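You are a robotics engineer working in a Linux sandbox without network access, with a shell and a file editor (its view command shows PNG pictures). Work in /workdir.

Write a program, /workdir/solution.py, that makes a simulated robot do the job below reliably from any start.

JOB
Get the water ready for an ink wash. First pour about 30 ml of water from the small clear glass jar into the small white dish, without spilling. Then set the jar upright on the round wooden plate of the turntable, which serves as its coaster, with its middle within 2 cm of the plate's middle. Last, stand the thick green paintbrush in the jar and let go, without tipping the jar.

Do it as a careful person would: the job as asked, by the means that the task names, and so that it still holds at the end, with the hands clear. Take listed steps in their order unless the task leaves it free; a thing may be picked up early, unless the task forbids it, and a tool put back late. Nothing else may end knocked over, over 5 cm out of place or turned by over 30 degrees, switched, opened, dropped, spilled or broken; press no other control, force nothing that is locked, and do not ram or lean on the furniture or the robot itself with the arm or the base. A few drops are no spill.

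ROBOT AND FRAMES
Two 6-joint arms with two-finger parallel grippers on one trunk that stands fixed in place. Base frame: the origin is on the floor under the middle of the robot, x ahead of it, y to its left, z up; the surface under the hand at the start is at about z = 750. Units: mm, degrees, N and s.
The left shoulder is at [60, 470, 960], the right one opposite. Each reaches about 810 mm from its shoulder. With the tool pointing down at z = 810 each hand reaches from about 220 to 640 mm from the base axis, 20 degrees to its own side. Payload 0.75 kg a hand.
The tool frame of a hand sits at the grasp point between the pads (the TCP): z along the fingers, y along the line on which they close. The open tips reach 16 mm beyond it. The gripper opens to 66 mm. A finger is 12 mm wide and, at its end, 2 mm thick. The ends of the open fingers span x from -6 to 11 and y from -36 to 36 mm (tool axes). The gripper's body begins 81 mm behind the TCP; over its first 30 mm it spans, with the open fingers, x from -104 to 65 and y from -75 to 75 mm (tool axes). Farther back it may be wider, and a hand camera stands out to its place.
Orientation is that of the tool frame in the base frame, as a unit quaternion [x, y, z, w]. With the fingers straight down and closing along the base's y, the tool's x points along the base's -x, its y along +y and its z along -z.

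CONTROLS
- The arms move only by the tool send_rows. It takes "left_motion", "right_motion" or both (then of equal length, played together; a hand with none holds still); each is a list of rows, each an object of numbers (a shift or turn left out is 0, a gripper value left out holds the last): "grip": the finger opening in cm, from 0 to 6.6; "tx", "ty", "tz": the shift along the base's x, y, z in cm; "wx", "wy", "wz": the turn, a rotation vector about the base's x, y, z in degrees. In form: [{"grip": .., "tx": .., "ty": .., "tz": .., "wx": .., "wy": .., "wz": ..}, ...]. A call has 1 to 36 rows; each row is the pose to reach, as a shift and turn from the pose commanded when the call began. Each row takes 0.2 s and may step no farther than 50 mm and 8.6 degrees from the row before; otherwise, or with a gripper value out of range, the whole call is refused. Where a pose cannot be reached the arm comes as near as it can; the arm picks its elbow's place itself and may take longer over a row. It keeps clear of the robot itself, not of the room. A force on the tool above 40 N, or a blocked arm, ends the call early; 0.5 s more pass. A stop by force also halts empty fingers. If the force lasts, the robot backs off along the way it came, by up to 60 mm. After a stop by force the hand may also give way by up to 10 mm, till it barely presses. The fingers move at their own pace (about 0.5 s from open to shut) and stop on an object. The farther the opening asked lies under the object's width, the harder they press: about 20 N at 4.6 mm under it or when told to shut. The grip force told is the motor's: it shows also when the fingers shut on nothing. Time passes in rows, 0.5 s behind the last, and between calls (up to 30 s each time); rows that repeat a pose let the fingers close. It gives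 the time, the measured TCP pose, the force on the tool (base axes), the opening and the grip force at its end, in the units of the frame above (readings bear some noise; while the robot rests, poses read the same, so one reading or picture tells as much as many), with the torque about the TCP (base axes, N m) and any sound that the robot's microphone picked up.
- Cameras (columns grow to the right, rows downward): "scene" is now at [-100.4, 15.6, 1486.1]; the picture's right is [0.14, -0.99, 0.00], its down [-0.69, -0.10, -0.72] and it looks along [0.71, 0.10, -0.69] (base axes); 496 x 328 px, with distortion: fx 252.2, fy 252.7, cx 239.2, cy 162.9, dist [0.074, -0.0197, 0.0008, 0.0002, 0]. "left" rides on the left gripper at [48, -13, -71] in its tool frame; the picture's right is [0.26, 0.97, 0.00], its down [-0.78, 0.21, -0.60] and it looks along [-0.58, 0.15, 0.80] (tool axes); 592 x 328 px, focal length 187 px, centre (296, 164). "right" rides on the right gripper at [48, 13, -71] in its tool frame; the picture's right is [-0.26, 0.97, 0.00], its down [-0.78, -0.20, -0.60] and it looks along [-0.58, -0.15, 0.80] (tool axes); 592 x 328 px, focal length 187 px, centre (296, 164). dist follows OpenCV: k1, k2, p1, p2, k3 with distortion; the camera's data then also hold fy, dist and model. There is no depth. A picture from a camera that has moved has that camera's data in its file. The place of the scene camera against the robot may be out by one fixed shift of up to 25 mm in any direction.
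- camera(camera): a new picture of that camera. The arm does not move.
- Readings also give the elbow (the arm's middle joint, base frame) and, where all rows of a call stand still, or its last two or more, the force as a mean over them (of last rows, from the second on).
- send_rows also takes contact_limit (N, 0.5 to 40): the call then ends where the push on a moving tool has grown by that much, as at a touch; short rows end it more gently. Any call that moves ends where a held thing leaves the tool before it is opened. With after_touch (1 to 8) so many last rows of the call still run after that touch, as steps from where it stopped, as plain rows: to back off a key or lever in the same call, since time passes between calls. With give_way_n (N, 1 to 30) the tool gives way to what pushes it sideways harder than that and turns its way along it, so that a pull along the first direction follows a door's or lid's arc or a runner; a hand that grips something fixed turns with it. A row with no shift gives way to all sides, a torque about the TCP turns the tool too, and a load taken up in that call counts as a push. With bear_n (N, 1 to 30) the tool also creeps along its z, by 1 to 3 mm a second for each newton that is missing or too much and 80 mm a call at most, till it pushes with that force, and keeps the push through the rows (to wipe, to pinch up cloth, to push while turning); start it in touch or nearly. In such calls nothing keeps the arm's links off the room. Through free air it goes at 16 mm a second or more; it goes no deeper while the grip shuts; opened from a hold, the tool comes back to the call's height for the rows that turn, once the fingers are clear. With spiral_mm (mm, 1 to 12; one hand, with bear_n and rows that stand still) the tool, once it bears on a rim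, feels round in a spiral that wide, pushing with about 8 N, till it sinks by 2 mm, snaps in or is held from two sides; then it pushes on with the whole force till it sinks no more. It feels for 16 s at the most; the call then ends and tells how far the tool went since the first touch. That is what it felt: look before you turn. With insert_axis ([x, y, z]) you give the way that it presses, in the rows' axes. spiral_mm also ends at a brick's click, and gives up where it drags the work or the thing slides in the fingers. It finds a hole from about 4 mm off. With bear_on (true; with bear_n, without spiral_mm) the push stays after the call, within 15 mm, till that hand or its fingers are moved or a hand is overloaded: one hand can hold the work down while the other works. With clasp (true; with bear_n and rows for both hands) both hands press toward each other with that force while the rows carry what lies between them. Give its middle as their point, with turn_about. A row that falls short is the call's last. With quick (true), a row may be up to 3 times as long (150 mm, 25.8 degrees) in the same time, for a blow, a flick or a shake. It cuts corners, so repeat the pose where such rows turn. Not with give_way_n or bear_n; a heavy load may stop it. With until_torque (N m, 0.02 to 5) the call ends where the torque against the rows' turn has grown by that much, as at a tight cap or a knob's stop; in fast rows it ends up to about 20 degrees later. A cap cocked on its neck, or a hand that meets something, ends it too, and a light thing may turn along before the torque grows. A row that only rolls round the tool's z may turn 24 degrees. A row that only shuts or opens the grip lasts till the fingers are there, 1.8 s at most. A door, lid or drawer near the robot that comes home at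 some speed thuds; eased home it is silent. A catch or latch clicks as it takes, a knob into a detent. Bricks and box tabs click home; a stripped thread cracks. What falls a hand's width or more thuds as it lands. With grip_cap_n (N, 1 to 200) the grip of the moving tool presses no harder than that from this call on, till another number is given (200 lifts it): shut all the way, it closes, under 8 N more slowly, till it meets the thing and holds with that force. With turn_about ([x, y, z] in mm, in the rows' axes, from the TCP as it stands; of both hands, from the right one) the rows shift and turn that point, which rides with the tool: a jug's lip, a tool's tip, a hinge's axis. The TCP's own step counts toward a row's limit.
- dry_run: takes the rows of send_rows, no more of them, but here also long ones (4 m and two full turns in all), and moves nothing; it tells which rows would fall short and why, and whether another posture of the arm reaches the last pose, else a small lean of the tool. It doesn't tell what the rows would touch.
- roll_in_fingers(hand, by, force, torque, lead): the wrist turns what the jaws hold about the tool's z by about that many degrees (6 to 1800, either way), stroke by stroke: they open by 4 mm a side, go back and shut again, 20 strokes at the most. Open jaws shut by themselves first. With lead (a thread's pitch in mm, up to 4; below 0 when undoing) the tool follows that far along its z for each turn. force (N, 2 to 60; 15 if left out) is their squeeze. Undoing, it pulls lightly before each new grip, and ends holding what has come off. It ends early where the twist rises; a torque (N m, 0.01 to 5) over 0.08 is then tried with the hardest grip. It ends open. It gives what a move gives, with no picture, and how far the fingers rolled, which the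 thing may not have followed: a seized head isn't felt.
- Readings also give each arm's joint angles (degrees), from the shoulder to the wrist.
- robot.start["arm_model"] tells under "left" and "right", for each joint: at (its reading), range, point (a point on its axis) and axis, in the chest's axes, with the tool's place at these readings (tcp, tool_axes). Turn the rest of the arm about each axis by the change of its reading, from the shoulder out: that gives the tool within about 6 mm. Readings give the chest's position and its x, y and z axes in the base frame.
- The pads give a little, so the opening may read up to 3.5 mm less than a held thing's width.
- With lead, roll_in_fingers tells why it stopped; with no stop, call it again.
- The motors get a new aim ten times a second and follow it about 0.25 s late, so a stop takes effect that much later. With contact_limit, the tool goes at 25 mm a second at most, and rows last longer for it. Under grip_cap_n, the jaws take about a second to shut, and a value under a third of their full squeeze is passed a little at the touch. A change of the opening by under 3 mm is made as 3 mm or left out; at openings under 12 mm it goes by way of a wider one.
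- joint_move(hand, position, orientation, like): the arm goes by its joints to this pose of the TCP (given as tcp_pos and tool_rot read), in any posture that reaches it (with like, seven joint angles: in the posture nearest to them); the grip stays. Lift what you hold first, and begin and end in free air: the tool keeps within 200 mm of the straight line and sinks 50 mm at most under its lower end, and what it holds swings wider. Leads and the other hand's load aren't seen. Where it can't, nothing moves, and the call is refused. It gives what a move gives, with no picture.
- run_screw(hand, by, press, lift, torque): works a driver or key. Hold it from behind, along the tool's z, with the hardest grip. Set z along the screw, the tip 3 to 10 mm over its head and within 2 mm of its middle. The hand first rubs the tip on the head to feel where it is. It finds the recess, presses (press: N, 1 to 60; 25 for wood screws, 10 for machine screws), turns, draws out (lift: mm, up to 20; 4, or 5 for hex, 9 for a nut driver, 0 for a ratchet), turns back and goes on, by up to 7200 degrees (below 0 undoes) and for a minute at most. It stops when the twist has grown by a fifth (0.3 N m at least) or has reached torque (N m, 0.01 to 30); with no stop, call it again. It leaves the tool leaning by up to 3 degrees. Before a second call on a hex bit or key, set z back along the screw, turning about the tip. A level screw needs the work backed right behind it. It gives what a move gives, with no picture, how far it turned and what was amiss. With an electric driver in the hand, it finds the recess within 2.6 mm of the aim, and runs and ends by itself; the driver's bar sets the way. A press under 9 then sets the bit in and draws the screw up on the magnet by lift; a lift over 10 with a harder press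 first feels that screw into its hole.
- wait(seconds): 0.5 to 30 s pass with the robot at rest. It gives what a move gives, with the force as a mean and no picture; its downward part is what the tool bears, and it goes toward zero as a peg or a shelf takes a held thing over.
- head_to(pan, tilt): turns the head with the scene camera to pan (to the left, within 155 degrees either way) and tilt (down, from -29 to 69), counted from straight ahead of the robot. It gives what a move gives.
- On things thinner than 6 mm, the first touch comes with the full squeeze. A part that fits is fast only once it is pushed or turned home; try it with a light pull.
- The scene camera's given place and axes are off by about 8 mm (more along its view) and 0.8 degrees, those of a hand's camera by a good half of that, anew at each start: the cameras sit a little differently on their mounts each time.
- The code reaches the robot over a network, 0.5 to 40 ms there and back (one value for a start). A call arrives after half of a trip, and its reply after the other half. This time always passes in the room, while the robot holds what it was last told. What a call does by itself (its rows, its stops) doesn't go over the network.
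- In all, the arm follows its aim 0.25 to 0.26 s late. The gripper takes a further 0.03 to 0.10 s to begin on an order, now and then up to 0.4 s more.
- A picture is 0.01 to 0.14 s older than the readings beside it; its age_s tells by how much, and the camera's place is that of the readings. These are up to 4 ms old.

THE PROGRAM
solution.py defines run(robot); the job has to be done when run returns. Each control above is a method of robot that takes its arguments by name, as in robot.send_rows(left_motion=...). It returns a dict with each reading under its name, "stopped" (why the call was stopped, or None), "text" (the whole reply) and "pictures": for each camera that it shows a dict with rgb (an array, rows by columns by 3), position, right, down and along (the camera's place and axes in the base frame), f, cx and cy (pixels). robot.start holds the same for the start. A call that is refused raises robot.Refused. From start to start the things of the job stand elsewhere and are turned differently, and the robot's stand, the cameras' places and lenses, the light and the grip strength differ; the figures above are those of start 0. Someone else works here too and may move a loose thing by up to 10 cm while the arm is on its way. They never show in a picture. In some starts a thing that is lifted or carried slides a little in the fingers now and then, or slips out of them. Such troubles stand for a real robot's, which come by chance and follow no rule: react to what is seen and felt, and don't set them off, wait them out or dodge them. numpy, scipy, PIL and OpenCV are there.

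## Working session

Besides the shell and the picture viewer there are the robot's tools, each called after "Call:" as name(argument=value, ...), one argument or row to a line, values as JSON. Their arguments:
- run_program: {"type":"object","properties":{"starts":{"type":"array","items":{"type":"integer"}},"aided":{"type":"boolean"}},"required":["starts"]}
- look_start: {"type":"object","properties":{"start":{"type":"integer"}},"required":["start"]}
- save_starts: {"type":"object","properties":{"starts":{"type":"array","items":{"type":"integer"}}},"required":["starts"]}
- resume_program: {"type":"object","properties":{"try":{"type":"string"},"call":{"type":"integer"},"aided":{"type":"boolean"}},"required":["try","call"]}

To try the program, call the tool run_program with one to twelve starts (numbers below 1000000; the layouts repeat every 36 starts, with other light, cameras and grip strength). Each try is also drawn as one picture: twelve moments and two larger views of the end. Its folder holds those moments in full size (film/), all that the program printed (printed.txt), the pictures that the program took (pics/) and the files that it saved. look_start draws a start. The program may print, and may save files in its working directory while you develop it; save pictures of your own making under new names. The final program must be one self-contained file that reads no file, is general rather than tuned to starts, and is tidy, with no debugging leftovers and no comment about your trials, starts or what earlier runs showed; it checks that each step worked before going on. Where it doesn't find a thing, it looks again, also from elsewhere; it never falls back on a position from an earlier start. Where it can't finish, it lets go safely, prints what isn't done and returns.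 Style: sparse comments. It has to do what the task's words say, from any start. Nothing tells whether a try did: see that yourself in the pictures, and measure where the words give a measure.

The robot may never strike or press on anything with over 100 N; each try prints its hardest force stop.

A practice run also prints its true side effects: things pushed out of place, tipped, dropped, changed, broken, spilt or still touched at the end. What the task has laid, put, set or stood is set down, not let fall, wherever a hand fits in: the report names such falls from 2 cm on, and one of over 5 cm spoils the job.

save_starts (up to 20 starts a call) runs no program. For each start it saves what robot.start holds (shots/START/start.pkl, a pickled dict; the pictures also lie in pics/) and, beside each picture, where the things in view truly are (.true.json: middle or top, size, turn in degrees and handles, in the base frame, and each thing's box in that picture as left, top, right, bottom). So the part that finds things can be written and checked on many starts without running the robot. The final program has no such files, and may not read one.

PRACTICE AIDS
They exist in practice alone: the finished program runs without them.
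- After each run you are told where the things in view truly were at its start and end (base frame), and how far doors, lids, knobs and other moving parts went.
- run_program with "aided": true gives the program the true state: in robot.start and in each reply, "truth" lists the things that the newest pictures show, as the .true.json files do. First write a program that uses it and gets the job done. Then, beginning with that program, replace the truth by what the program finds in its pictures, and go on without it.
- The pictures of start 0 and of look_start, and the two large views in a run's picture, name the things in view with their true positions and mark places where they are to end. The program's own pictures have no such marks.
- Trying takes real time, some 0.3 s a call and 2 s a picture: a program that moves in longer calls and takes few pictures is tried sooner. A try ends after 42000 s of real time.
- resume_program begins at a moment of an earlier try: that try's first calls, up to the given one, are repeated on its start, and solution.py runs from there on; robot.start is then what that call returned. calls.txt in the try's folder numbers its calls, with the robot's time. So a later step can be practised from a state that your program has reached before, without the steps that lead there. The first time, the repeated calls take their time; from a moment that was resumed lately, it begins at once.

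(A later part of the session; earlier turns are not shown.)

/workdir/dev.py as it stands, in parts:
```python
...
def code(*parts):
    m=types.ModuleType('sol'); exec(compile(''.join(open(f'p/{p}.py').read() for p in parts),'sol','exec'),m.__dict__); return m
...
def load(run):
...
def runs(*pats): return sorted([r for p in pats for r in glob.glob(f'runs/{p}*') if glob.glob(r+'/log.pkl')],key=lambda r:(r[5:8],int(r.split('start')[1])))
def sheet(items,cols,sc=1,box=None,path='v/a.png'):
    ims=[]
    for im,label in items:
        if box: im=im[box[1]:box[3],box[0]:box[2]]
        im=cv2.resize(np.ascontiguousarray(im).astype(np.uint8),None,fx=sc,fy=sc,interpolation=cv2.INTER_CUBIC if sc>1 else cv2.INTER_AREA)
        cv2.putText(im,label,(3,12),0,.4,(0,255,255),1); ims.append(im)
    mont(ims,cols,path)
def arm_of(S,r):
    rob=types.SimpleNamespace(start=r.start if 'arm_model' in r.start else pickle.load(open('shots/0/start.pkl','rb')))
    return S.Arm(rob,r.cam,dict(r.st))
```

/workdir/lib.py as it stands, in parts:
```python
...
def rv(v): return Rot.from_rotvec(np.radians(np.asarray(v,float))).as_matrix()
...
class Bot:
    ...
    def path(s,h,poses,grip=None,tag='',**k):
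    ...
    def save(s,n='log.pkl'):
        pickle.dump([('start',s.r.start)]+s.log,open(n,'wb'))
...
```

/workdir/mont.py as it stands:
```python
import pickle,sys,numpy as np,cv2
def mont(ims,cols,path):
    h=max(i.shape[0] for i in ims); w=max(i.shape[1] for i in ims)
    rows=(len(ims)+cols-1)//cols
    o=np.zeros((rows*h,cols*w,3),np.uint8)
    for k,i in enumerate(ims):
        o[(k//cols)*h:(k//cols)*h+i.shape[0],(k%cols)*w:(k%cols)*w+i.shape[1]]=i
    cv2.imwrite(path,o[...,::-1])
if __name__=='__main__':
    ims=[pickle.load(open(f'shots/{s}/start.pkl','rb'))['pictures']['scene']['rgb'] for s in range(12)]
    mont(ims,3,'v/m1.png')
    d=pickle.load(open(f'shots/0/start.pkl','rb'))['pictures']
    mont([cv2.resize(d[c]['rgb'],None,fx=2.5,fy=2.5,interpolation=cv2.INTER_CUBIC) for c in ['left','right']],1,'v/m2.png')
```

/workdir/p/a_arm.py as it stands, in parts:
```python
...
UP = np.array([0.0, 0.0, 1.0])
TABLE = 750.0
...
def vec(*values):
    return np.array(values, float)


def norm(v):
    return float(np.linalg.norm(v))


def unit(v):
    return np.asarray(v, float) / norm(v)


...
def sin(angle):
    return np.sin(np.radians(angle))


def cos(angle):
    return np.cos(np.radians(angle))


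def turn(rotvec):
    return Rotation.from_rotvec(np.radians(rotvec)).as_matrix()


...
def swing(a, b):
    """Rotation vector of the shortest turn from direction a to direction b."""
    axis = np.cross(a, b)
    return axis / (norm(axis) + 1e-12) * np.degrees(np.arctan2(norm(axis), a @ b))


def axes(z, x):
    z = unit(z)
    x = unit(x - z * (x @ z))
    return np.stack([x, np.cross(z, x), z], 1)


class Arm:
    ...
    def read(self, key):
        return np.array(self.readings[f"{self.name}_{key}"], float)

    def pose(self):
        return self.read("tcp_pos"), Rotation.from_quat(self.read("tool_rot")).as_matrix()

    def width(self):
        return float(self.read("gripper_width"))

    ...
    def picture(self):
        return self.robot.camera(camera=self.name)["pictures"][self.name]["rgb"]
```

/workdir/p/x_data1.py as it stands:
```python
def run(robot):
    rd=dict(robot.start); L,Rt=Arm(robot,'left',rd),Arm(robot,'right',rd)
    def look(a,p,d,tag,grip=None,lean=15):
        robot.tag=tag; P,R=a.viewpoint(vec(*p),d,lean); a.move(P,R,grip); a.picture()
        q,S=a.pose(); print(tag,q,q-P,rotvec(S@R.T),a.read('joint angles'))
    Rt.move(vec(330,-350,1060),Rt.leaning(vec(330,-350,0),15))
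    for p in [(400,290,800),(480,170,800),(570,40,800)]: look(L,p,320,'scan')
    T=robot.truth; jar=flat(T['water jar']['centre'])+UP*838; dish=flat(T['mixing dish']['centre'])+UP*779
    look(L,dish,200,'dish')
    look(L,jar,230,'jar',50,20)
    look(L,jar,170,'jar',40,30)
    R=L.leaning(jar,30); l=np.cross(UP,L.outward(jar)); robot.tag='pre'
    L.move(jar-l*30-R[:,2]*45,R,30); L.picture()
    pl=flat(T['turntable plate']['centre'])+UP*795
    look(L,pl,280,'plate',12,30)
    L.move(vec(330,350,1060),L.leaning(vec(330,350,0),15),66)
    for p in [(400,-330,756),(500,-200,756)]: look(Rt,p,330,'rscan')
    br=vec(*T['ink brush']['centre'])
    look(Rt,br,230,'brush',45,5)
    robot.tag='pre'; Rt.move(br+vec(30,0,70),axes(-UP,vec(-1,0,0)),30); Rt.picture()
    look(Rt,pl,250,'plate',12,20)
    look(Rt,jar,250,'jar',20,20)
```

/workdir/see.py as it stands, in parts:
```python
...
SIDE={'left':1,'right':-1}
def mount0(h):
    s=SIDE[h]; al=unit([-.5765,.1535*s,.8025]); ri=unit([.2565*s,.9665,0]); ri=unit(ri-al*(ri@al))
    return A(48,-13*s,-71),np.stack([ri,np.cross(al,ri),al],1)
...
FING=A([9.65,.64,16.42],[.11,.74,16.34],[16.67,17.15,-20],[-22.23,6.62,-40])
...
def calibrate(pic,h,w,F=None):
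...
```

View /workdir/v/a.png

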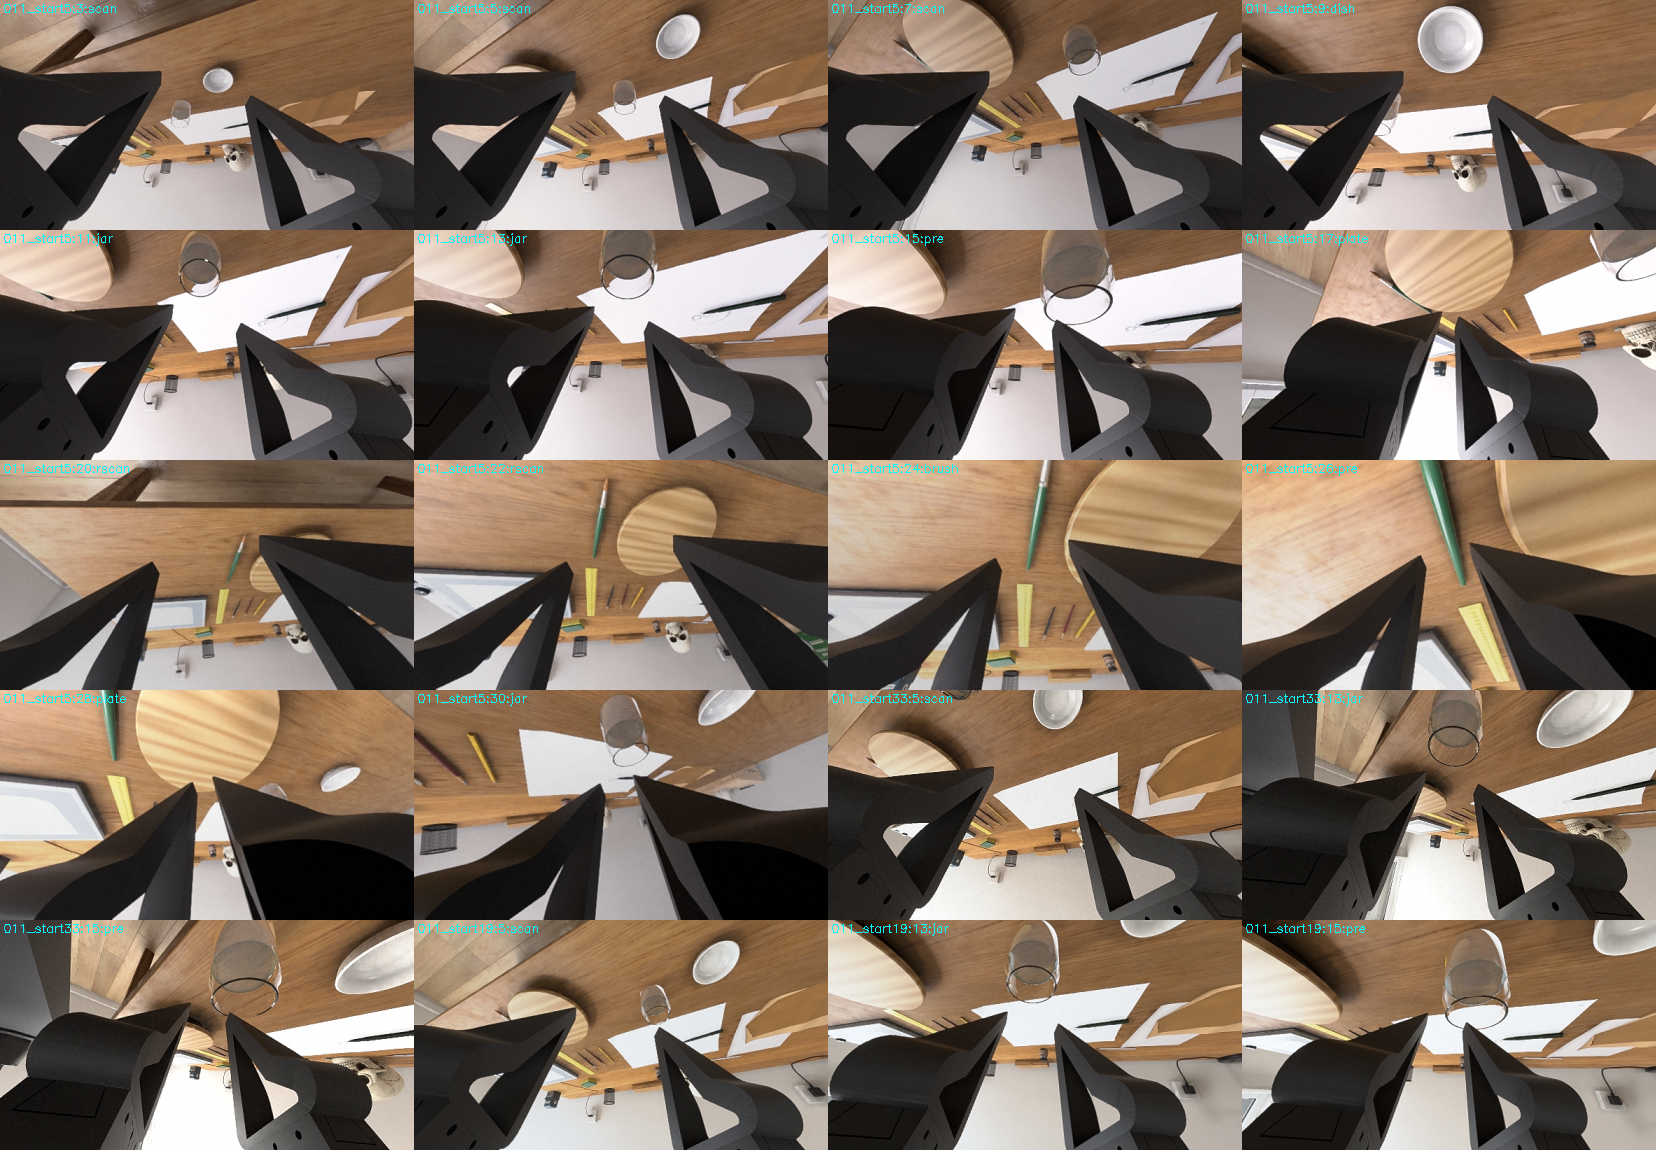

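```bash
cd /workdir && cat > t8.py <<'EOF'
from see import *
from dev import load,runs
np.set_printoptions(precision=2)
G=[]
for run in runs('011'):
    R=load(run)
    for h in SIDE:
        G.append([(r.pic,h,r.st[h+'_gripper_width']) for r in R if r.cam==h and r.st[h+'_gripper_width']>28])
print([round(x[2]) for x in G[0]],[round(x[2]) for x in G[1]])
F=FING.copy()
for it in range(3):
    O=[[calibrate(p,h,w,F) for p,h,w in g] for g in G]
    X=np.array([np.median([o[0] for o in og],0) for og in O])
    print('scatter',np.mean([np.std([o[0] for o in og],0) for og in O],0))
    def res(z):
        f=z[:12]; r=[]
        for g,og,x in zip(G,O,z[12:].reshape(-1,6)):
            for (p,h,w),(_,_,_,(tgt,n,ok)) in zip(g,og):
                P,_,_=FE(w,f.reshape(4,3))
                t0,R0=mount0(h); Y=(P-t0-x[:3])@(rv(x[3:])@R0)
                r.append((((Y[:,:2]/Y[:,2:])*187.3+[295.5,163.5]-tgt)*n).sum(1)[ok])
            r.append(x[3:]*3)
        return np.r_[np.concatenate(r),(f-FING.ravel())*.05,(f[8]+20)*50,(f[11]+40)*50,(f[2]+f[5]-32)*30,(f[0]+f[3]-5)*30]
    IDX=[(0,1,f) for f in np.linspace(.25,.75,5)]+[(0,2,f) for f in np.linspace(.08,.6,14)]+[(1,3,f) for f in np.linspace(.06,.6,14)]
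    W=np.zeros((33,4))
    for k,(i,j,f) in enumerate(IDX): W[k,i]=1-f; W[k,j]=f
    def FE(w,F):
        Q=W@F+[0,w/2,0]; return np.r_[Q,Q*[1,-1,1]],0,0
    s=least_squares(res,np.r_[F.ravel(),X.ravel()],loss='soft_l1',f_scale=.4,max_nfev=15); F=s.x[:12].reshape(4,3); X=s.x[12:].reshape(-1,6)
    print(F.round(2).tolist(),np.median(np.abs(s.fun)))
print(X); Xm=X.copy(); Xm[1::2]*=[1,-1,1,-1,1,-1]; print(Xm.mean(0),Xm.std(0))
import pickle
O=np.array([calibrate(pickle.load(open(f'shots/{s}/start.pkl','rb'))['pictures'][h],h,66,F)[0] for s in range(36) for h in SIDE]); O[1::2]*=[1,-1,1,-1,1,-1]; print(O.mean(0),O.std(0))
EOF
time python3 t8.py
```

```text
[66, 66, 66, 66, 50, 40, 30] [66, 66, 45, 30]
scatter [0.46 0.57 1.34 0.12 0.1  0.24]
[[7.33, 0.62, 16.76], [-2.33, 0.09, 15.19], [14.97, 16.51, -20.0], [-21.26, 5.2, -40.0]] 0.12708268664689593
scatter [0.22 0.31 0.55 0.07 0.12 0.15]
[[7.29, 0.64, 16.85], [-2.28, 0.05, 15.14], [14.7, 16.94, -20.0], [-21.66, 5.31, -40.0]] 0.11964594254375127
scatter [0.26 0.36 0.71 0.09 0.11 0.15]
[[7.3, 0.53, 16.74], [-2.3, -0.02, 15.26], [14.3, 17.63, -20.0], [-22.21, 5.4, -40.0]] 0.11811021123445767
[[-6.34  0.48 -1.15  0.15  0.02  0.17]
 [-8.94 -3.92  7.07  0.16  0.01  0.04]
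 [-3.63  1.87 -2.21  0.28 -0.11 -0.86]
 [-7.38 -1.47 13.82 -0.23 -0.1  -0.21]
 [-8.86 -2.92  3.2  -0.14  0.48 -0.29]
 [-9.7   3.91  0.17 -0.12  0.2   0.37]
 [ 8.29  1.15 -3.24  0.03 -0.03  0.04]
 [-2.17 -1.99 -5.38 -0.01 -0.32  0.19]
 [-3.14  0.28  2.64 -0.09 -0.12 -0.24]
 [-2.08  1.4  -0.83 -0.06  0.25 -0.08]
 [-0.01 -0.69 -4.95 -0.01 -0.05  0.08]
 [-1.74  2.63 -2.76 -0.02  0.12 -0.49]]
[-3.81 -0.03  0.53  0.04  0.03 -0.08] [4.8  2.23 5.27 0.13 0.2  0.33]
[-1.58  0.69  0.08  0.01  0.09 -0.13] [4.24 2.9  4.24 0.28 0.21 0.31]
real	0m18.162s
user	0m21.408s
sys	0m1.033s
```

```bash
cd /workdir && cat > p/b_view.py <<'EOF'

# A finger's two tip corners, a point on each of its long edges and its bulging root,
# in tool axes, with y counted from its inner face.
FINGER = np.array([[8.3, 0.6, 16.8], [-1.3, 0, 15.2], [15.5, 17.2, -20], [-21, 5.4, -40],
                   [19, 26, -31], [21, 36, -38], [21, 44, -48], [20, 48, -62], [22, 0, -62], [-30, 5, -62]])


def sample(image, pixels):
    places = pixels.reshape(-1, 2).astype(np.float32)
    padded = np.resize(places, (len(places) // 1024 + 1, 1024, 2))
    values = cv2.remap(image, padded, None, cv2.INTER_LINEAR, borderMode=cv2.BORDER_REPLICATE)
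    return values.reshape(-1, *image.shape[2:])[:len(places)].reshape(pixels.shape[:-1] + image.shape[2:])


def peaks(scores, steps):
    """Place and height of the best score in each row."""
    best = np.clip(scores.argmax(-1), 1, len(steps) - 2)
    a, b, c = (np.take_along_axis(scores, best[..., None] + i, -1)[..., 0] for i in (-1, 0, 1))
    return steps[best] + np.clip((a - c) / 2 / np.minimum(a - 2 * b + c, -1e-9), -1, 1) * (steps[1] - steps[0]), b


def fingers(width):
    finger = FINGER + vec(0, width / 2, 0)
    return finger, finger * vec(1, -1, 1)


class View:
    """A hand camera's picture. Its places are those that the arm's readings give them from this pose."""

    def __init__(self, arm, rgb=None):
        self.arm = arm
        self.rgb = (arm.picture() if rgb is None else rgb).astype(np.float32)
        self.grey = np.log(self.rgb.mean(2) + 15)
        self.blue = np.log(self.rgb[..., 2] + 15)
        self.tcp, self.tool = arm.pose()
        self.place(arm.mount)

    def place(self, mount):
        side = self.arm.side
        camera = axes(vec(-0.5765, 0.1535 * side, 0.8025), vec(0.2565 * side, 0.9665, 0))
        self.eye = self.tcp + self.tool @ (vec(48, -13 * side, -71) + mount[:3])
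        self.axes = self.tool @ turn(mount[3:]) @ camera
        self.free = np.ones(self.grey.shape, np.float32)
        for finger in fingers(self.arm.width()):
            outline = np.int32(self.pixels(self.tcp + finger @ self.tool.T).round())
            for part in (outline[:4], outline[2:]):
                cv2.fillConvexPoly(self.free, cv2.convexHull(part), 0)
        self.free = cv2.erode(self.free, np.ones((7, 7)), borderValue=0)

    def pixels(self, points):
        local = (points - self.eye) @ self.axes
        return 187.3 * local[..., :2] / np.maximum(local[..., 2:], 1) + vec(295.5, 163.5)

    def rays(self, pixels):
        return np.concatenate([(pixels - vec(295.5, 163.5)) / 187.3, np.ones_like(pixels[..., :1])], -1) @ self.axes.T

    def across(self, points, along, outward):
        """Pixels of points on a line, and the line's normals there."""
        pixels = self.pixels(points)
        normals = (self.pixels(points + 0.1 * along) - pixels)[..., ::-1] * vec(1, -1)
        normals *= np.sign(np.sum(normals * (self.pixels(points + 0.1 * outward) - pixels), -1, keepdims=True))
        return pixels, normals / (np.linalg.norm(normals, axis=-1, keepdims=True) + 1e-12)

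    def find_mount(self):
        """How the camera sits on the hand, from the outline of the open fingers."""
        edges = [(f[i] + part * (f[j] - f[i]), f[j] - f[i], f[i] + f[j] - 2 * f[:4].mean(0))
                 for f in fingers(self.arm.width())
                 for i, j, parts in ((0, 1, (0.25, 0.75, 5)), (0, 2, (0.08, 0.6, 14)), (1, 3, (0.06, 0.6, 14)))
                 for part in np.linspace(*parts)]
        points, along, outward = np.transpose(edges, (1, 0, 2)) @ self.tool.T
        points = points + self.tcp
        self.place(np.zeros(6))
        normals = self.across(points, along, outward)[1]
        centre = self.eye

        def drawn(mount):
            moved = (points - centre - self.tool @ mount[:3]) @ self.tool @ turn(mount[3:]) @ self.tool.T
            return self.pixels(centre + moved)

        shifts = np.mgrid[-16:17, -12:13, -15:16:3].reshape(3, -1).T
        pixels = self.pixels(points - (shifts @ self.tool.T)[:, None])
        contrast = sample(self.grey, pixels + 2 * normals) - sample(self.grey, pixels - 2 * normals)
        mount = np.r_[shifts[np.clip(contrast, -0.5, 0.5).mean(1).argmax()], 0, 0, 0].astype(float)
        for reach in (4, 2.5):
            steps = np.arange(-reach, reach + 0.1, 0.5)
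            pixels = drawn(mount)[:, None] + steps[:, None] * normals[:, None]
            light = self.rgb.mean(2)
            offsets, strength = peaks(sample(light, pixels + normals[:, None]) - sample(light, pixels - normals[:, None]), steps)
            found = drawn(mount) + offsets[:, None] * normals
            mount = least_squares(lambda m: np.r_[np.sum((drawn(m) - found) * normals, 1)[strength > 8], 1.5 * m[3:]],
                                  mount, loss="soft_l1", f_scale=0.4).x
        self.place(mount)
        return mount

EOF
cat >> dev.py <<'EOF'
_M={}
def view(S,r):
    key=(r.run,r.cam)
    if key not in _M:
        import os
        f=f'{r.run}/mount_{r.cam}.npy'
        if not os.path.exists(f):
            rs=[x for x in load(r.run) if x.cam==r.cam and x.st[r.cam+'_gripper_width']>28][:5]
            np.save(f,np.median([S.View(arm_of(S,x),x.rgb).find_mount() for x in rs],0))
        _M[key]=np.load(f)
    a=arm_of(S,r); a.mount=_M[key]
    return S.View(a,r.rgb)
EOF
rm -f v/a.png; python3 -c "
from dev import *
S=code('a_arm','b_view')
it=[]
for run,ks in (('runs/011_start5',(0,5,7,10,11,12)),('runs/011_start19',(0,6,7))):
  R=load(run)
  for k in ks:
    v=view(S,R[k]); im=R[k].rgb.copy(); e=cv2.Canny(np.uint8(v.free*255),50,100)>0; im[e]=(0,255,0); it.append((im,R[k].name))
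    print(v.arm.mount)
sheet(it,3,.85)"; ls v/a.png
```

```text
[-2.5  2.  -2.3  0.3 -0.2 -0.8]
[-2.5  2.  -2.3  0.3 -0.2 -0.8]
[-2.5  2.  -2.3  0.3 -0.2 -0.8]
[-6.5 -0.9 14.2  0.1 -0.2  0. ]
[-6.5 -0.9 14.2  0.1 -0.2  0. ]
[-6.5 -0.9 14.2  0.1 -0.2  0. ]
[ 9.4  1.  -3.3 -0.  -0.  -0. ]
[ 9.4  1.  -3.3 -0.  -0.  -0. ]
[ 9.4  1.  -3.3 -0.  -0.  -0. ]
v/a.png
```

View /workdir/v/a.png

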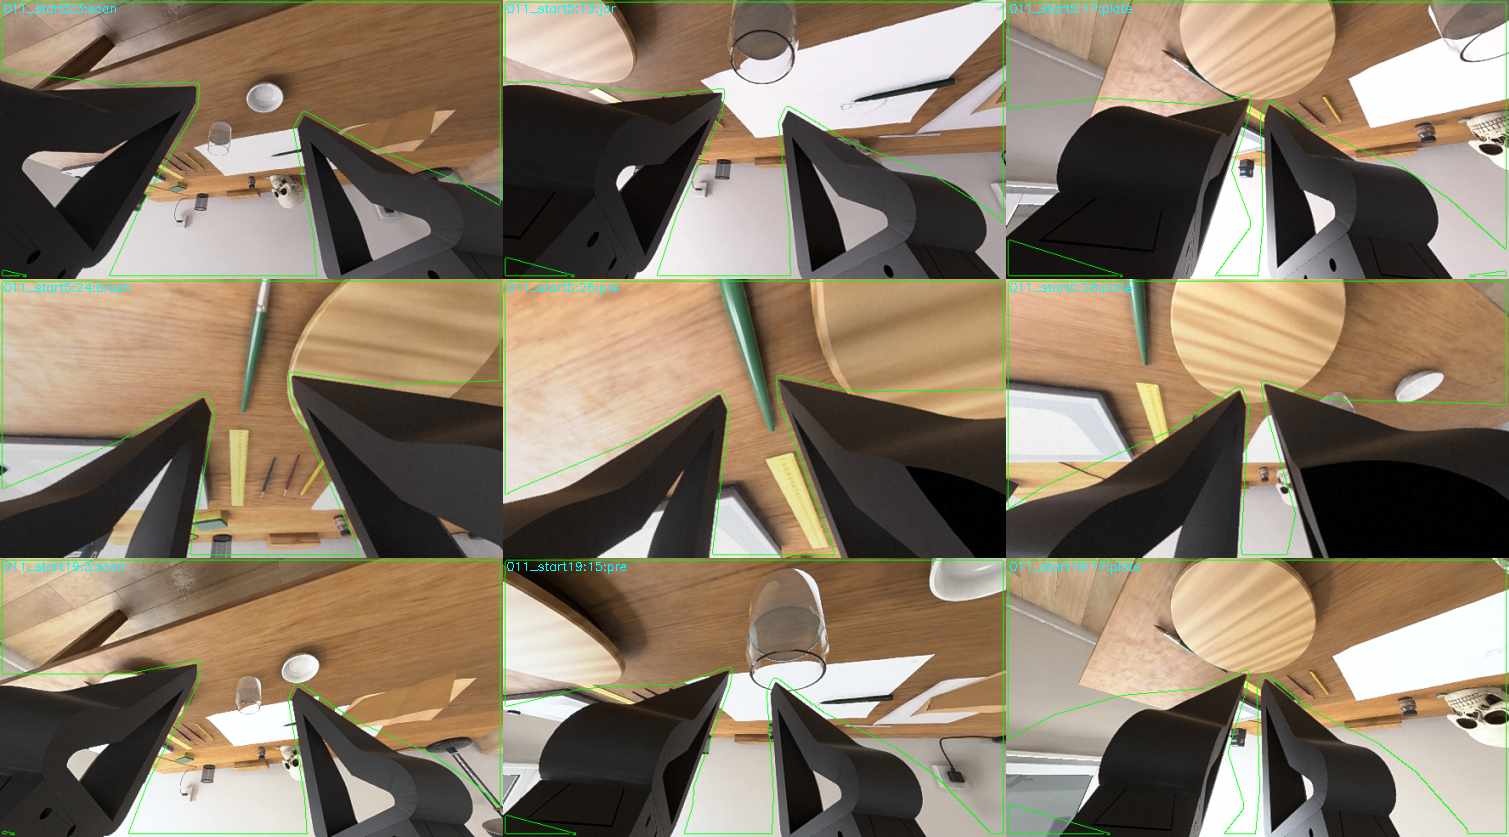

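```bash
cd /workdir && cat > t9.py <<'EOF'
from dev import *
from scipy.optimize import minimize
from scipy import ndimage as ni
S=code('a_arm','b_view')
D=[]
for run in runs('011'):
    R=load(run)
    for k in (6,7,12,13,5):
        v=view(S,R[k]); g=cv2.GaussianBlur(v.rgb,(0,0),1)
        dark=(g.max(2)<100)&(g.max(2)-g.min(2)<25); dark=ni.binary_opening(dark,iterations=2)
        D.append((v,dark,~ni.binary_fill_holes(dark)&(g.max(2)>110)))
F0=S.FINGER.copy()
def masks(z):
    S.FINGER=np.r_[F0[:4],z.reshape(-1,3)]; out=[]
    for v,_,_ in D:
        m=np.zeros((328,592),np.uint8)
        for f in S.fingers(v.arm.width()):
            o=np.int32(v.pixels(v.tcp+f@v.tool.T).round())
            for part in (o[:4],o[2:]): cv2.fillConvexPoly(m,cv2.convexHull(part),1)
        out.append(m>0)
    return out
def cost(z): return sum((3*(d&~m)[:290].sum()+(b&m)[:290].sum()) for m,(v,d,b) in zip(masks(z),D))/len(D)
z=np.array([[17,24,-30],[17,30,-40],[14,32,-52],[10,32,-64],[18,3,-60],[-30,5,-62]],float).ravel()
c=cost(z); rng=np.random.default_rng(0)
for it in range(1500):
    y=z.copy(); k=rng.integers(6); y[3*k:3*k+3]+=rng.normal(0,2,3); y=y.round(); e=cost(y)
    if e<c: z,c=y,e
print(z.reshape(-1,3).tolist(),c)
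it=[]
for m,(v,d,b) in list(zip(masks(z),D))[5:11]:
    im=v.rgb.copy(); im[cv2.Canny(np.uint8(m*255),50,100)>0]=(0,255,0); it.append((im,''))
sheet(it,3,.7)
EOF
rm -f v/a.png; time python3 t9.py
```

```text
[[17.0, 24.0, -30.0], [25.0, 32.0, -46.0], [14.0, 32.0, -52.0], [20.0, 24.0, -69.0], [34.0, 9.0, -60.0], [-23.0, 11.0, -107.0]] 17373.133333333335
real	0m11.567s
user	0m11.455s
sys	0m0.392s
```

View /workdir/v/a.png

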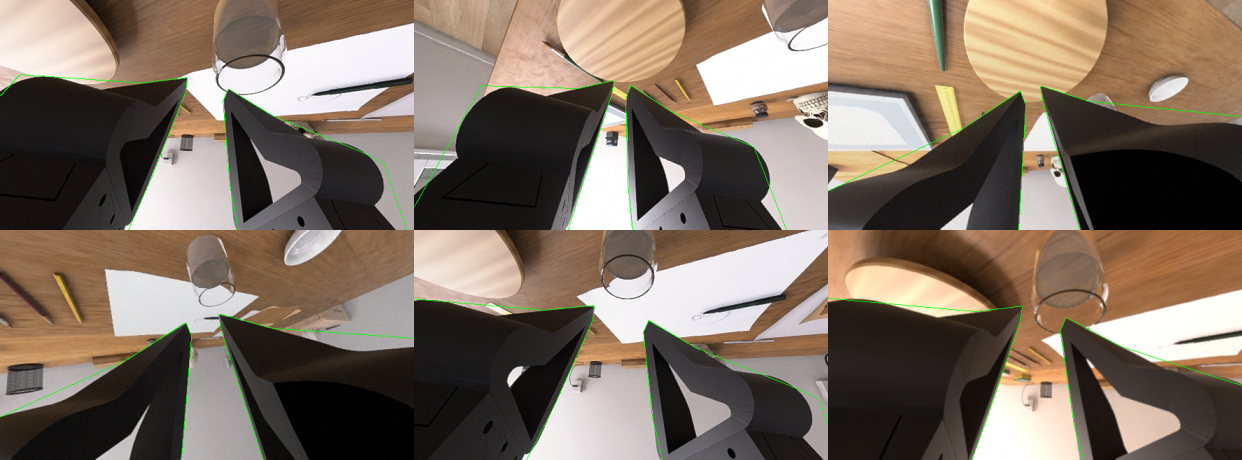

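```bash
cd /workdir && python3 - <<'EOF'
s=open('p/b_view.py').read()
s=s.replace("[19, 26, -31], [21, 36, -38], [21, 44, -48], [20, 48, -62], [22, 0, -62], [-30, 5, -62]]","[25, 32, -46], [14, 32, -52], [20, 24, -69], [34, 9, -60], [-23, 11, -107]]")
open('p/b_view.py','w').write(s)
EOF
cat > p/c_ring.py <<'EOF'

def circles(centres, normals, radius, count):
    """Points round the circles, counterclockwise about their normals."""
    u = np.cross(normals, vec(0.6, 0.8, 0))
    u /= np.linalg.norm(u, axis=-1, keepdims=True)
    angles = np.arange(count)[:, None] * 360 / count
    spokes = cos(angles) * u[..., None, :] + sin(angles) * np.cross(normals, u)[..., None, :]
    return centres[..., None, :] + radius * spokes


def outline(view, points):
    """Pixels of closed curves seen from above, their outward normals and which of them show."""
    pixels = view.pixels(points)
    normals = (np.roll(pixels, -1, -2) - np.roll(pixels, 1, -2))[..., ::-1] * vec(-1, 1)
    return pixels, normals / (np.linalg.norm(normals, axis=-1, keepdims=True) + 1e-9), sample(view.free, pixels) > 0.5


def dark_line(view, pixels, normals):
    beside = np.minimum(sample(view.grey, pixels + 3 * normals), sample(view.grey, pixels - 3 * normals))
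    return (beside - sample(view.grey, pixels)) / 0.12


def white_inside(view, pixels, normals):
    return (sample(view.blue, pixels - 1.5 * normals) - sample(view.blue, pixels + 1.5 * normals)) / 0.35


def light_inside(view, pixels, normals):
    return (sample(view.grey, pixels - 2 * normals) - sample(view.grey, pixels + 2 * normals)) / 0.1


class Round:
    """A kind of thing that is known by the circle at its top."""

    def __init__(self, name, radius, height, cue):
        self.name, self.radius, self.height, self.cue = name, radius, height, cue

    def scores(self, view, centres, normals):
        pixels, across, shown = outline(view, circles(centres, normals, self.radius, 32))
        return np.sum(np.clip(self.cue(view, pixels, across), -0.3, 1) * shown, -1) / np.maximum(shown.sum(-1), 20)

    def fit(self, view, centre, normal, expected, tilt=3.0, reaches=(5, 3, 2)):
        """Centre and normal of the best circle nearby, and the share of it that is seen."""
        x = np.r_[centre, swing(expected, normal)]

        def points(x):
            return circles(x[:3], turn(x[3:]) @ expected, self.radius, 96)

        for reach in reaches:
            pixels, across, shown = outline(view, points(x))
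            steps = np.arange(-reach, reach + 0.1, 0.5)
            cues = self.cue(view, pixels[:, None] + steps[:, None] * across[:, None], across[:, None])
            offsets, strength = peaks(cues, steps)
            found, good = pixels + offsets[:, None] * across, shown & (strength > 0.5)

            def misses(x):
                return np.sum((view.pixels(points(x)) - found) * across, 1)[good]

            x = least_squares(lambda x: np.r_[misses(x), x[3:] / tilt, (x[:3] - centre) / 30],
                              x, loss="cauchy", f_scale=0.7, max_nfev=15).x
        return x[:3], turn(x[3:]) @ expected, np.sum(np.abs(misses(x)) < 1) / max(shown.sum(), 60)

    def find(self, view, near=None, within=400, floor=TABLE):
        """The thing standing upright on `floor`, as its top's centre, or None."""
        top = floor + self.height
        near = vec(480, 50, top) if near is None else vec(*near[:2], top)
        step = 1 + max(view.eye[2] - top, 60) / 130 * (self.radius / 30) ** 0.5
        grid = np.arange(-within, within, step)
        places = near + np.stack(np.meshgrid(grid, grid, [0]), -1).reshape(-1, 3)
        u, v = view.pixels(places).T
        places = places[(u > 0) & (u < 592) & (v > -10) & (v < 260) & (places[:, 0] < 790)
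                        & (np.linalg.norm(places - view.eye, axis=1) < 420 + self.radius)]
        centres = np.concatenate([view.eye + (places - view.eye) * k for k in (0.88, 0.92, 0.96, 1, 1.04, 1.08, 1.13)])
        if not len(centres):
            return None
        scores = np.concatenate([self.scores(view, part, UP) for part in np.array_split(centres, len(centres) // 9000 + 1)])
        fits = []
        for _ in range(4):
            best = centres[scores.argmax()]
            fits.append(self.fit(view, best, UP, UP) + (scores.max(),))
            scores[np.linalg.norm(view.pixels(centres) - view.pixels(best), axis=1) < 4] = -1
        return sorted(fits, key=lambda fit: -fit[2])


JAR = Round("jar", 30, 87, dark_line)
DISH = Round("dish", 44.5, 27, white_inside)
PLATE = Round("plate", 108, 44, light_inside)
EOF
cat > t10.py <<'EOF'
from dev import *
import time
S=code('a_arm','b_view','c_ring')
kind={'jar':(S.JAR,'water jar'),'dish':(S.DISH,'mixing dish'),'plate':(S.PLATE,'turntable plate')}[sys.argv[1]]
for run in runs(*sys.argv[2:]):
    R=load(run); T=R[-1].T; c=np.r_[T[kind[1]]['centre'][:2],750+kind[0].height]; o=[]
    for r in R:
        v=view(S,r); t=time.time(); F=kind[0].find(v) or []
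        vis=S.outline(v,S.circles(c,S.UP,kind[0].radius,32))[2].mean()
        good=[f for f in F if np.linalg.norm(f[0]-c)<50]; bad=[f for f in F if np.linalg.norm(f[0]-c)>=50]
        s=f"{r.i}{r.tag[:3]} v{vis:.1f} "
        if good: s+=f"q{good[0][2]:.2f} {np.round(good[0][0]-c).astype(int).tolist()} "
        if bad and bad[0][2]>.4: s+=f"BAD{bad[0][2]:.2f} "
        if vis>.3 or 'BAD' in s: o.append(s)
    print(run[5:],'| '.join(o),f'{time.time()-t:.1f}s')
EOF
for k in jar dish plate; do echo $k; python3 t10.py $k 011; done
```

```text
jar
011_start2 3sca v0.0 q0.32 [-18, 28, -20] BAD0.54 | 5sca v0.9 q0.86 [0, 3, -5] BAD0.49 | 7sca v0.0 BAD0.63 | 9dis v0.0 BAD1.00 | 11jar v1.0 q0.82 [0, 6, -4] BAD0.52 | 13jar v1.0 q0.88 [1, 5, -3] BAD0.74 | 15pre v0.8 q0.90 [2, 5, -3] BAD0.77 | 17pla v0.0 BAD0.72 | 22rsc v0.5 q0.77 [-13, -10, 8] BAD0.48 | 28pla v1.0 q0.86 [-8, 0, -1] | 30jar v1.0 q0.79 [-3, 0, 1]  0.7s
011_start5 3sca v1.0 BAD1.00 | 5sca v1.0 q0.89 [-8, 2, -20] BAD0.58 | 7sca v1.0 q0.91 [-14, 2, -19] BAD0.61 | 9dis v0.0 q0.57 [40, -7, -16] BAD0.59 | 11jar v1.0 q0.91 [-8, -2, -3] BAD0.52 | 13jar v1.0 q0.97 [-2, 7, -5] | 15pre v0.8 q0.99 [1, 14, -7] | 17pla v0.6 BAD0.88 | 20rsc v0.0 BAD0.48 | 22rsc v0.0 BAD0.53 | 24bru v0.0 BAD0.43 | 28pla v0.0 BAD0.55 | 30jar v1.0 q0.90 [-2, 11, 8]  0.8s
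011_start10 3sca v0.0 BAD0.56 | 5sca v0.4 q0.53 [-2, -1, 26] | 7sca v0.7 q0.90 [2, -15, 5] BAD0.71 | 9dis v0.0 BAD1.00 | 11jar v1.0 q0.91 [1, -11, 6] BAD0.64 | 13jar v1.0 q0.86 [0, -5, 8] BAD0.76 | 15pre v0.8 q0.84 [-2, -3, 5] BAD0.77 | 17pla v0.3 BAD0.99 | 22rsc v0.0 BAD0.48 | 30jar v1.0 q1.00 [3, -3, -4] BAD0.58  0.7s
011_start19 3sca v1.0 q0.72 [-1, -5, 5] BAD0.58 | 5sca v0.9 q0.65 [-8, -9, -2] BAD1.00 | 7sca v1.0 q0.99 [-11, -12, -11] BAD0.60 | 9dis v0.5 q0.25 [36, -19, -8] BAD0.72 | 11jar v1.0 q0.90 [0, -11, 6] BAD0.54 | 13jar v1.0 q0.97 [1, -1, 3] BAD0.48 | 15pre v0.8 q0.95 [-1, 3, -1] BAD0.57 | 17pla v0.0 BAD0.87 | 20rsc v0.0 BAD0.54 | 22rsc v0.0 BAD0.44 | 24bru v0.0 BAD0.78 | 30jar v1.0 q0.75 [7, -6, -4] BAD0.57  1.0s
011_start26 3sca v1.0 q0.41 [-25, 4, 18] | 5sca v1.0 q0.86 [2, -6, 0] BAD0.49 | 7sca v1.0 q0.76 [8, -3, -2] BAD0.59 | 9dis v0.6 BAD1.00 | 11jar v1.0 q0.85 [3, -2, -1] BAD0.48 | 13jar v1.0 q0.97 [2, 0, 0] BAD0.45 | 15pre v0.9 q1.00 [2, -1, 2] | 17pla v1.0 q0.98 [7, -5, 5] BAD0.52 | 20rsc v0.0 BAD0.60 | 22rsc v0.0 BAD0.57 | 24bru v0.0 BAD0.50 | 28pla v0.0 BAD0.67 | 30jar v1.0 q0.99 [1, -7, -8] BAD0.51  0.8s
011_start33 3sca v1.0 q1.00 [10, -2, 2] BAD0.55 | 5sca v0.1 BAD0.75 | 7sca v0.0 BAD0.65 | 9dis v0.5 q0.95 [10, -11, 0] BAD0.67 | 11jar v1.0 q1.00 [-1, 5, -2] BAD0.60 | 13jar v1.0 q0.99 [0, 5, -2] BAD0.68 | 15pre v0.8 q0.88 [0, 7, -3] BAD0.80 | 17pla v0.0 BAD0.52 | 20rsc v0.0 BAD0.49 | 22rsc v0.1 BAD0.42 | 24bru v0.0 BAD0.42 | 28pla v1.0 q0.31 [7, -3, -5] BAD0.44 | 30jar v1.0 q0.99 [-7, 18, 9] BAD0.48  0.7s
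dish
011_start2 3sca v1.0 q1.00 [-12, 8, 7] | 5sca v1.0 q1.00 [-8, 5, 6] BAD0.82 | 7sca v0.0 BAD0.46 | 9dis v1.0 q1.00 [-4, 3, 3] | 11jar v0.3 BAD0.72 | 13jar v0.0 BAD0.82 | 15pre v0.0 BAD0.85 | 17pla v0.0 BAD0.53 | 20rsc v0.0 BAD0.53 | 24bru v0.0 BAD0.49 | 28pla v0.0 BAD0.77 | 30jar v0.0 BAD0.71  0.5s
011_start5 3sca v1.0 q1.00 [-31, -8, -5] | 5sca v1.0 q1.00 [-31, -7, -8] BAD0.47 | 9dis v1.0 q1.00 [-10, 0, 1] | 11jar v0.0 BAD0.49 | 13jar v0.0 BAD0.93 | 15pre v0.0 BAD1.00 | 17pla v0.0 BAD0.48 | 20rsc v0.0 BAD0.66 | 22rsc v0.0 BAD0.56 | 28pla v0.8 BAD0.50 | 30jar v0.8 q0.97 [-7, 0, -4] BAD0.75  0.4s
011_start10 3sca v1.0 q1.00 [-5, -5, 23] | 5sca v1.0 q1.00 [-6, -14, 13] BAD0.48 | 7sca v0.0 BAD0.49 | 9dis v1.0 q1.00 [1, -6, 10] BAD0.41 | 11jar v0.2 BAD0.89 | 13jar v0.0 BAD0.88 | 15pre v0.0 BAD0.45 | 17pla v0.0 BAD0.47 | 20rsc v0.0 BAD0.68 | 22rsc v0.0 BAD0.42 | 24bru v0.0 BAD0.42 | 28pla v0.0 BAD0.53 | 30jar v0.4 q0.62 [11, -5, -2]  0.4s
011_start19 3sca v0.9 q1.00 [-19, -13, 4] | 5sca v1.0 q0.99 [-20, -19, -7] BAD0.54 | 7sca v0.0 BAD0.53 | 9dis v1.0 q1.00 [-1, 0, 6] | 11jar v0.5 q0.78 [-7, -18, -6] BAD0.85 | 13jar v0.4 BAD0.91 | 15pre v0.3 BAD0.89 | 17pla v0.0 BAD0.51 | 22rsc v0.0 BAD0.61 | 24bru v0.0 BAD0.57 | 30jar v1.0 q0.98 [0, -18, 0] BAD0.73  0.5s
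011_start26 3sca v1.0 q1.00 [1, 1, 11] BAD0.66 | 5sca v0.0 BAD0.48 | 9dis v1.0 q1.00 [-3, 3, 5] BAD0.50 | 13jar v0.0 BAD0.96 | 15pre v0.0 BAD1.00 | 17pla v0.0 BAD0.84 | 20rsc v0.0 BAD0.50 | 22rsc v0.1 BAD0.59 | 24bru v0.0 BAD0.45 | 28pla v0.9 | 30jar v0.3 BAD0.45  0.5s
011_start33 3sca v1.0 q1.00 [-5, 8, 6] BAD1.00 | 5sca v0.7 q0.98 [-10, 1, 5] | 7sca v0.0 BAD0.52 | 9dis v1.0 q1.00 [-3, 3, 3] BAD0.92 | 11jar v1.0 q1.00 [-15, 13, -1] BAD0.55 | 13jar v1.0 q0.96 [-14, 12, -5] BAD0.96 | 15pre v0.7 q0.92 [-9, 15, -9] | 20rsc v0.0 BAD0.58 | 22rsc v0.4 BAD0.50 | 28pla v0.4 BAD0.61 | 30jar v0.5 q0.77 [-19, 5, 30] BAD0.99  0.4s
plate
011_start2 5sca v0.3 q0.48 [1, 18, 5] | 7sca v0.4 q0.63 [2, 5, -7] BAD0.44 | 9dis v0.1 BAD0.47 | 11jar v0.8 q0.71 [1, 10, -7] | 13jar v0.8 q0.70 [1, 8, -5] BAD0.45 | 15pre v0.5 BAD0.75 | 17pla v0.6 q0.77 [0, 9, -5] | 20rsc v0.5 q0.67 [-19, 0, 3] | 22rsc v0.7 q0.87 [-10, -3, 4] | 24bru v0.5 BAD0.52 | 28pla v0.5 q0.65 [-4, -1, 4] BAD0.50 | 30jar v0.5 q0.85 [0, 2, 5]  0.3s
011_start5 3sca v0.0 BAD0.54 | 5sca v0.4 q0.47 [-5, 0, 17] BAD0.49 | 7sca v0.7 q0.80 [-11, -2, 9] | 11jar v0.5 q0.52 [-2, -7, 25] | 13jar v0.4 | 15pre v0.4 | 17pla v0.7 q0.83 [-12, 9, -2] | 20rsc v0.4 q0.63 [-18, 3, 6] | 22rsc v0.8 q0.87 [-4, 2, 7] | 24bru v0.4 | 28pla v0.5 q0.82 [4, 4, 7]  0.3s
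011_start10 5sca v0.2 BAD0.41 | 7sca v0.4 q0.52 [12, -9, 30] | 11jar v0.5 q0.52 [9, -32, -10] | 13jar v0.5 BAD0.55 | 15pre v0.4 q0.48 [5, -35, -8] | 17pla v0.7 q0.95 [-2, -10, 13] BAD0.43 | 20rsc v0.5 q0.80 [6, -18, -3] | 22rsc v0.7 q0.98 [2, -9, 1] | 24bru v0.2 q0.47 [5, -8, -1] BAD0.43 | 28pla v0.4 q0.73 [-2, -6, 1]  0.4s
011_start19 5sca v0.8 q0.83 [8, -14, 19] | 7sca v0.8 q0.85 [-2, -14, 16] BAD0.46 | 9dis v0.0 BAD0.46 | 11jar v0.5 BAD0.55 | 13jar v0.4 BAD0.57 | 15pre v0.5 BAD0.48 | 17pla v0.9 q0.79 [-7, -9, 11] | 20rsc v0.2 BAD0.62 | 22rsc v0.8 q0.85 [-15, -5, 0] | 24bru v0.6 q0.50 [-7, -6, -5] BAD0.42 | 28pla v0.5 q0.75 [-7, -6, 2]  0.4s
011_start26 5sca v0.7 q0.94 [-6, 1, -1] | 7sca v0.6 q0.88 [-7, 8, 7] | 11jar v0.5 q0.78 [-5, 4, -3] | 13jar v0.4 q0.63 [-3, 0, -9] | 15pre v0.4 q0.67 [1, -5, -9] | 17pla v0.8 q0.86 [-3, 1, 1] | 20rsc v0.3 q0.53 [-17, 9, -30] BAD0.44 | 22rsc v0.8 q0.81 [-14, -13, -2] BAD0.42 | 24bru v0.6 q0.73 [-11, -10, -1] | 28pla v0.6 q0.82 [-6, -10, 0]  0.3s
011_start33 3sca v0.3 BAD0.40 | 5sca v0.5 q0.67 [23, 2, 3] | 7sca v0.6 q0.70 [12, 0, 8] | 9dis v0.1 BAD0.43 | 11jar v0.4 q0.53 [40, -9, -27] BAD0.58 | 13jar v0.3 q0.53 [34, -7, -7] BAD0.53 | 15pre v0.4 BAD0.67 | 17pla v0.8 q0.74 [0, 9, -6] | 20rsc v0.7 q0.83 [4, 9, 20] | 22rsc v0.6 q0.77 [2, 13, 15] BAD0.48 | 24bru v0.4 | 28pla v0.6 q0.87 [0, 12, 12] | 30jar v0.2 BAD0.43  0.4s
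```

```bash
cd /workdir && cat > t11.py <<'EOF'
from dev import *
S=code('a_arm','b_view','c_ring')
K={'jar':(S.JAR,'water jar'),'dish':(S.DISH,'mixing dish'),'plate':(S.PLATE,'turntable plate')}
it=[]
for run in runs(*sys.argv[1:]):
    R=load(run); T=R[-1].T
    for r in R:
        v=view(S,r)
        for n,kind in K.items():
            if n=='plate': continue
            c=np.r_[T[kind[1]]['centre'][:2],750+kind[0].height]
            bad=[f for f in kind[0].find(v) or [] if np.linalg.norm(f[0]-c)>=50]
            if bad and bad[0][2]>.7:
                f=bad[0]; im=r.rgb.copy(); P=v.pixels(S.circles(f[0],f[1],kind[0].radius,24))
                for p in P: cv2.circle(im,tuple(np.int32(np.clip(p,-99,999))),1,(0,255,0),-1)
                el=np.degrees(np.arcsin(S.unit(v.eye-f[0])[2]))
                it.append((im,f"{n} q{f[2]:.2f} s{f[3]:.2f} dz{f[0][2]-c[2]:.0f} el{el:.0f} t{S.norm(S.swing(S.UP,f[1])):.0f}"))
print(len(it)); sheet(it[::2][:20],4,.65)
EOF
rm -f v/a.png; python3 t11.py 011
```

```text
40
```

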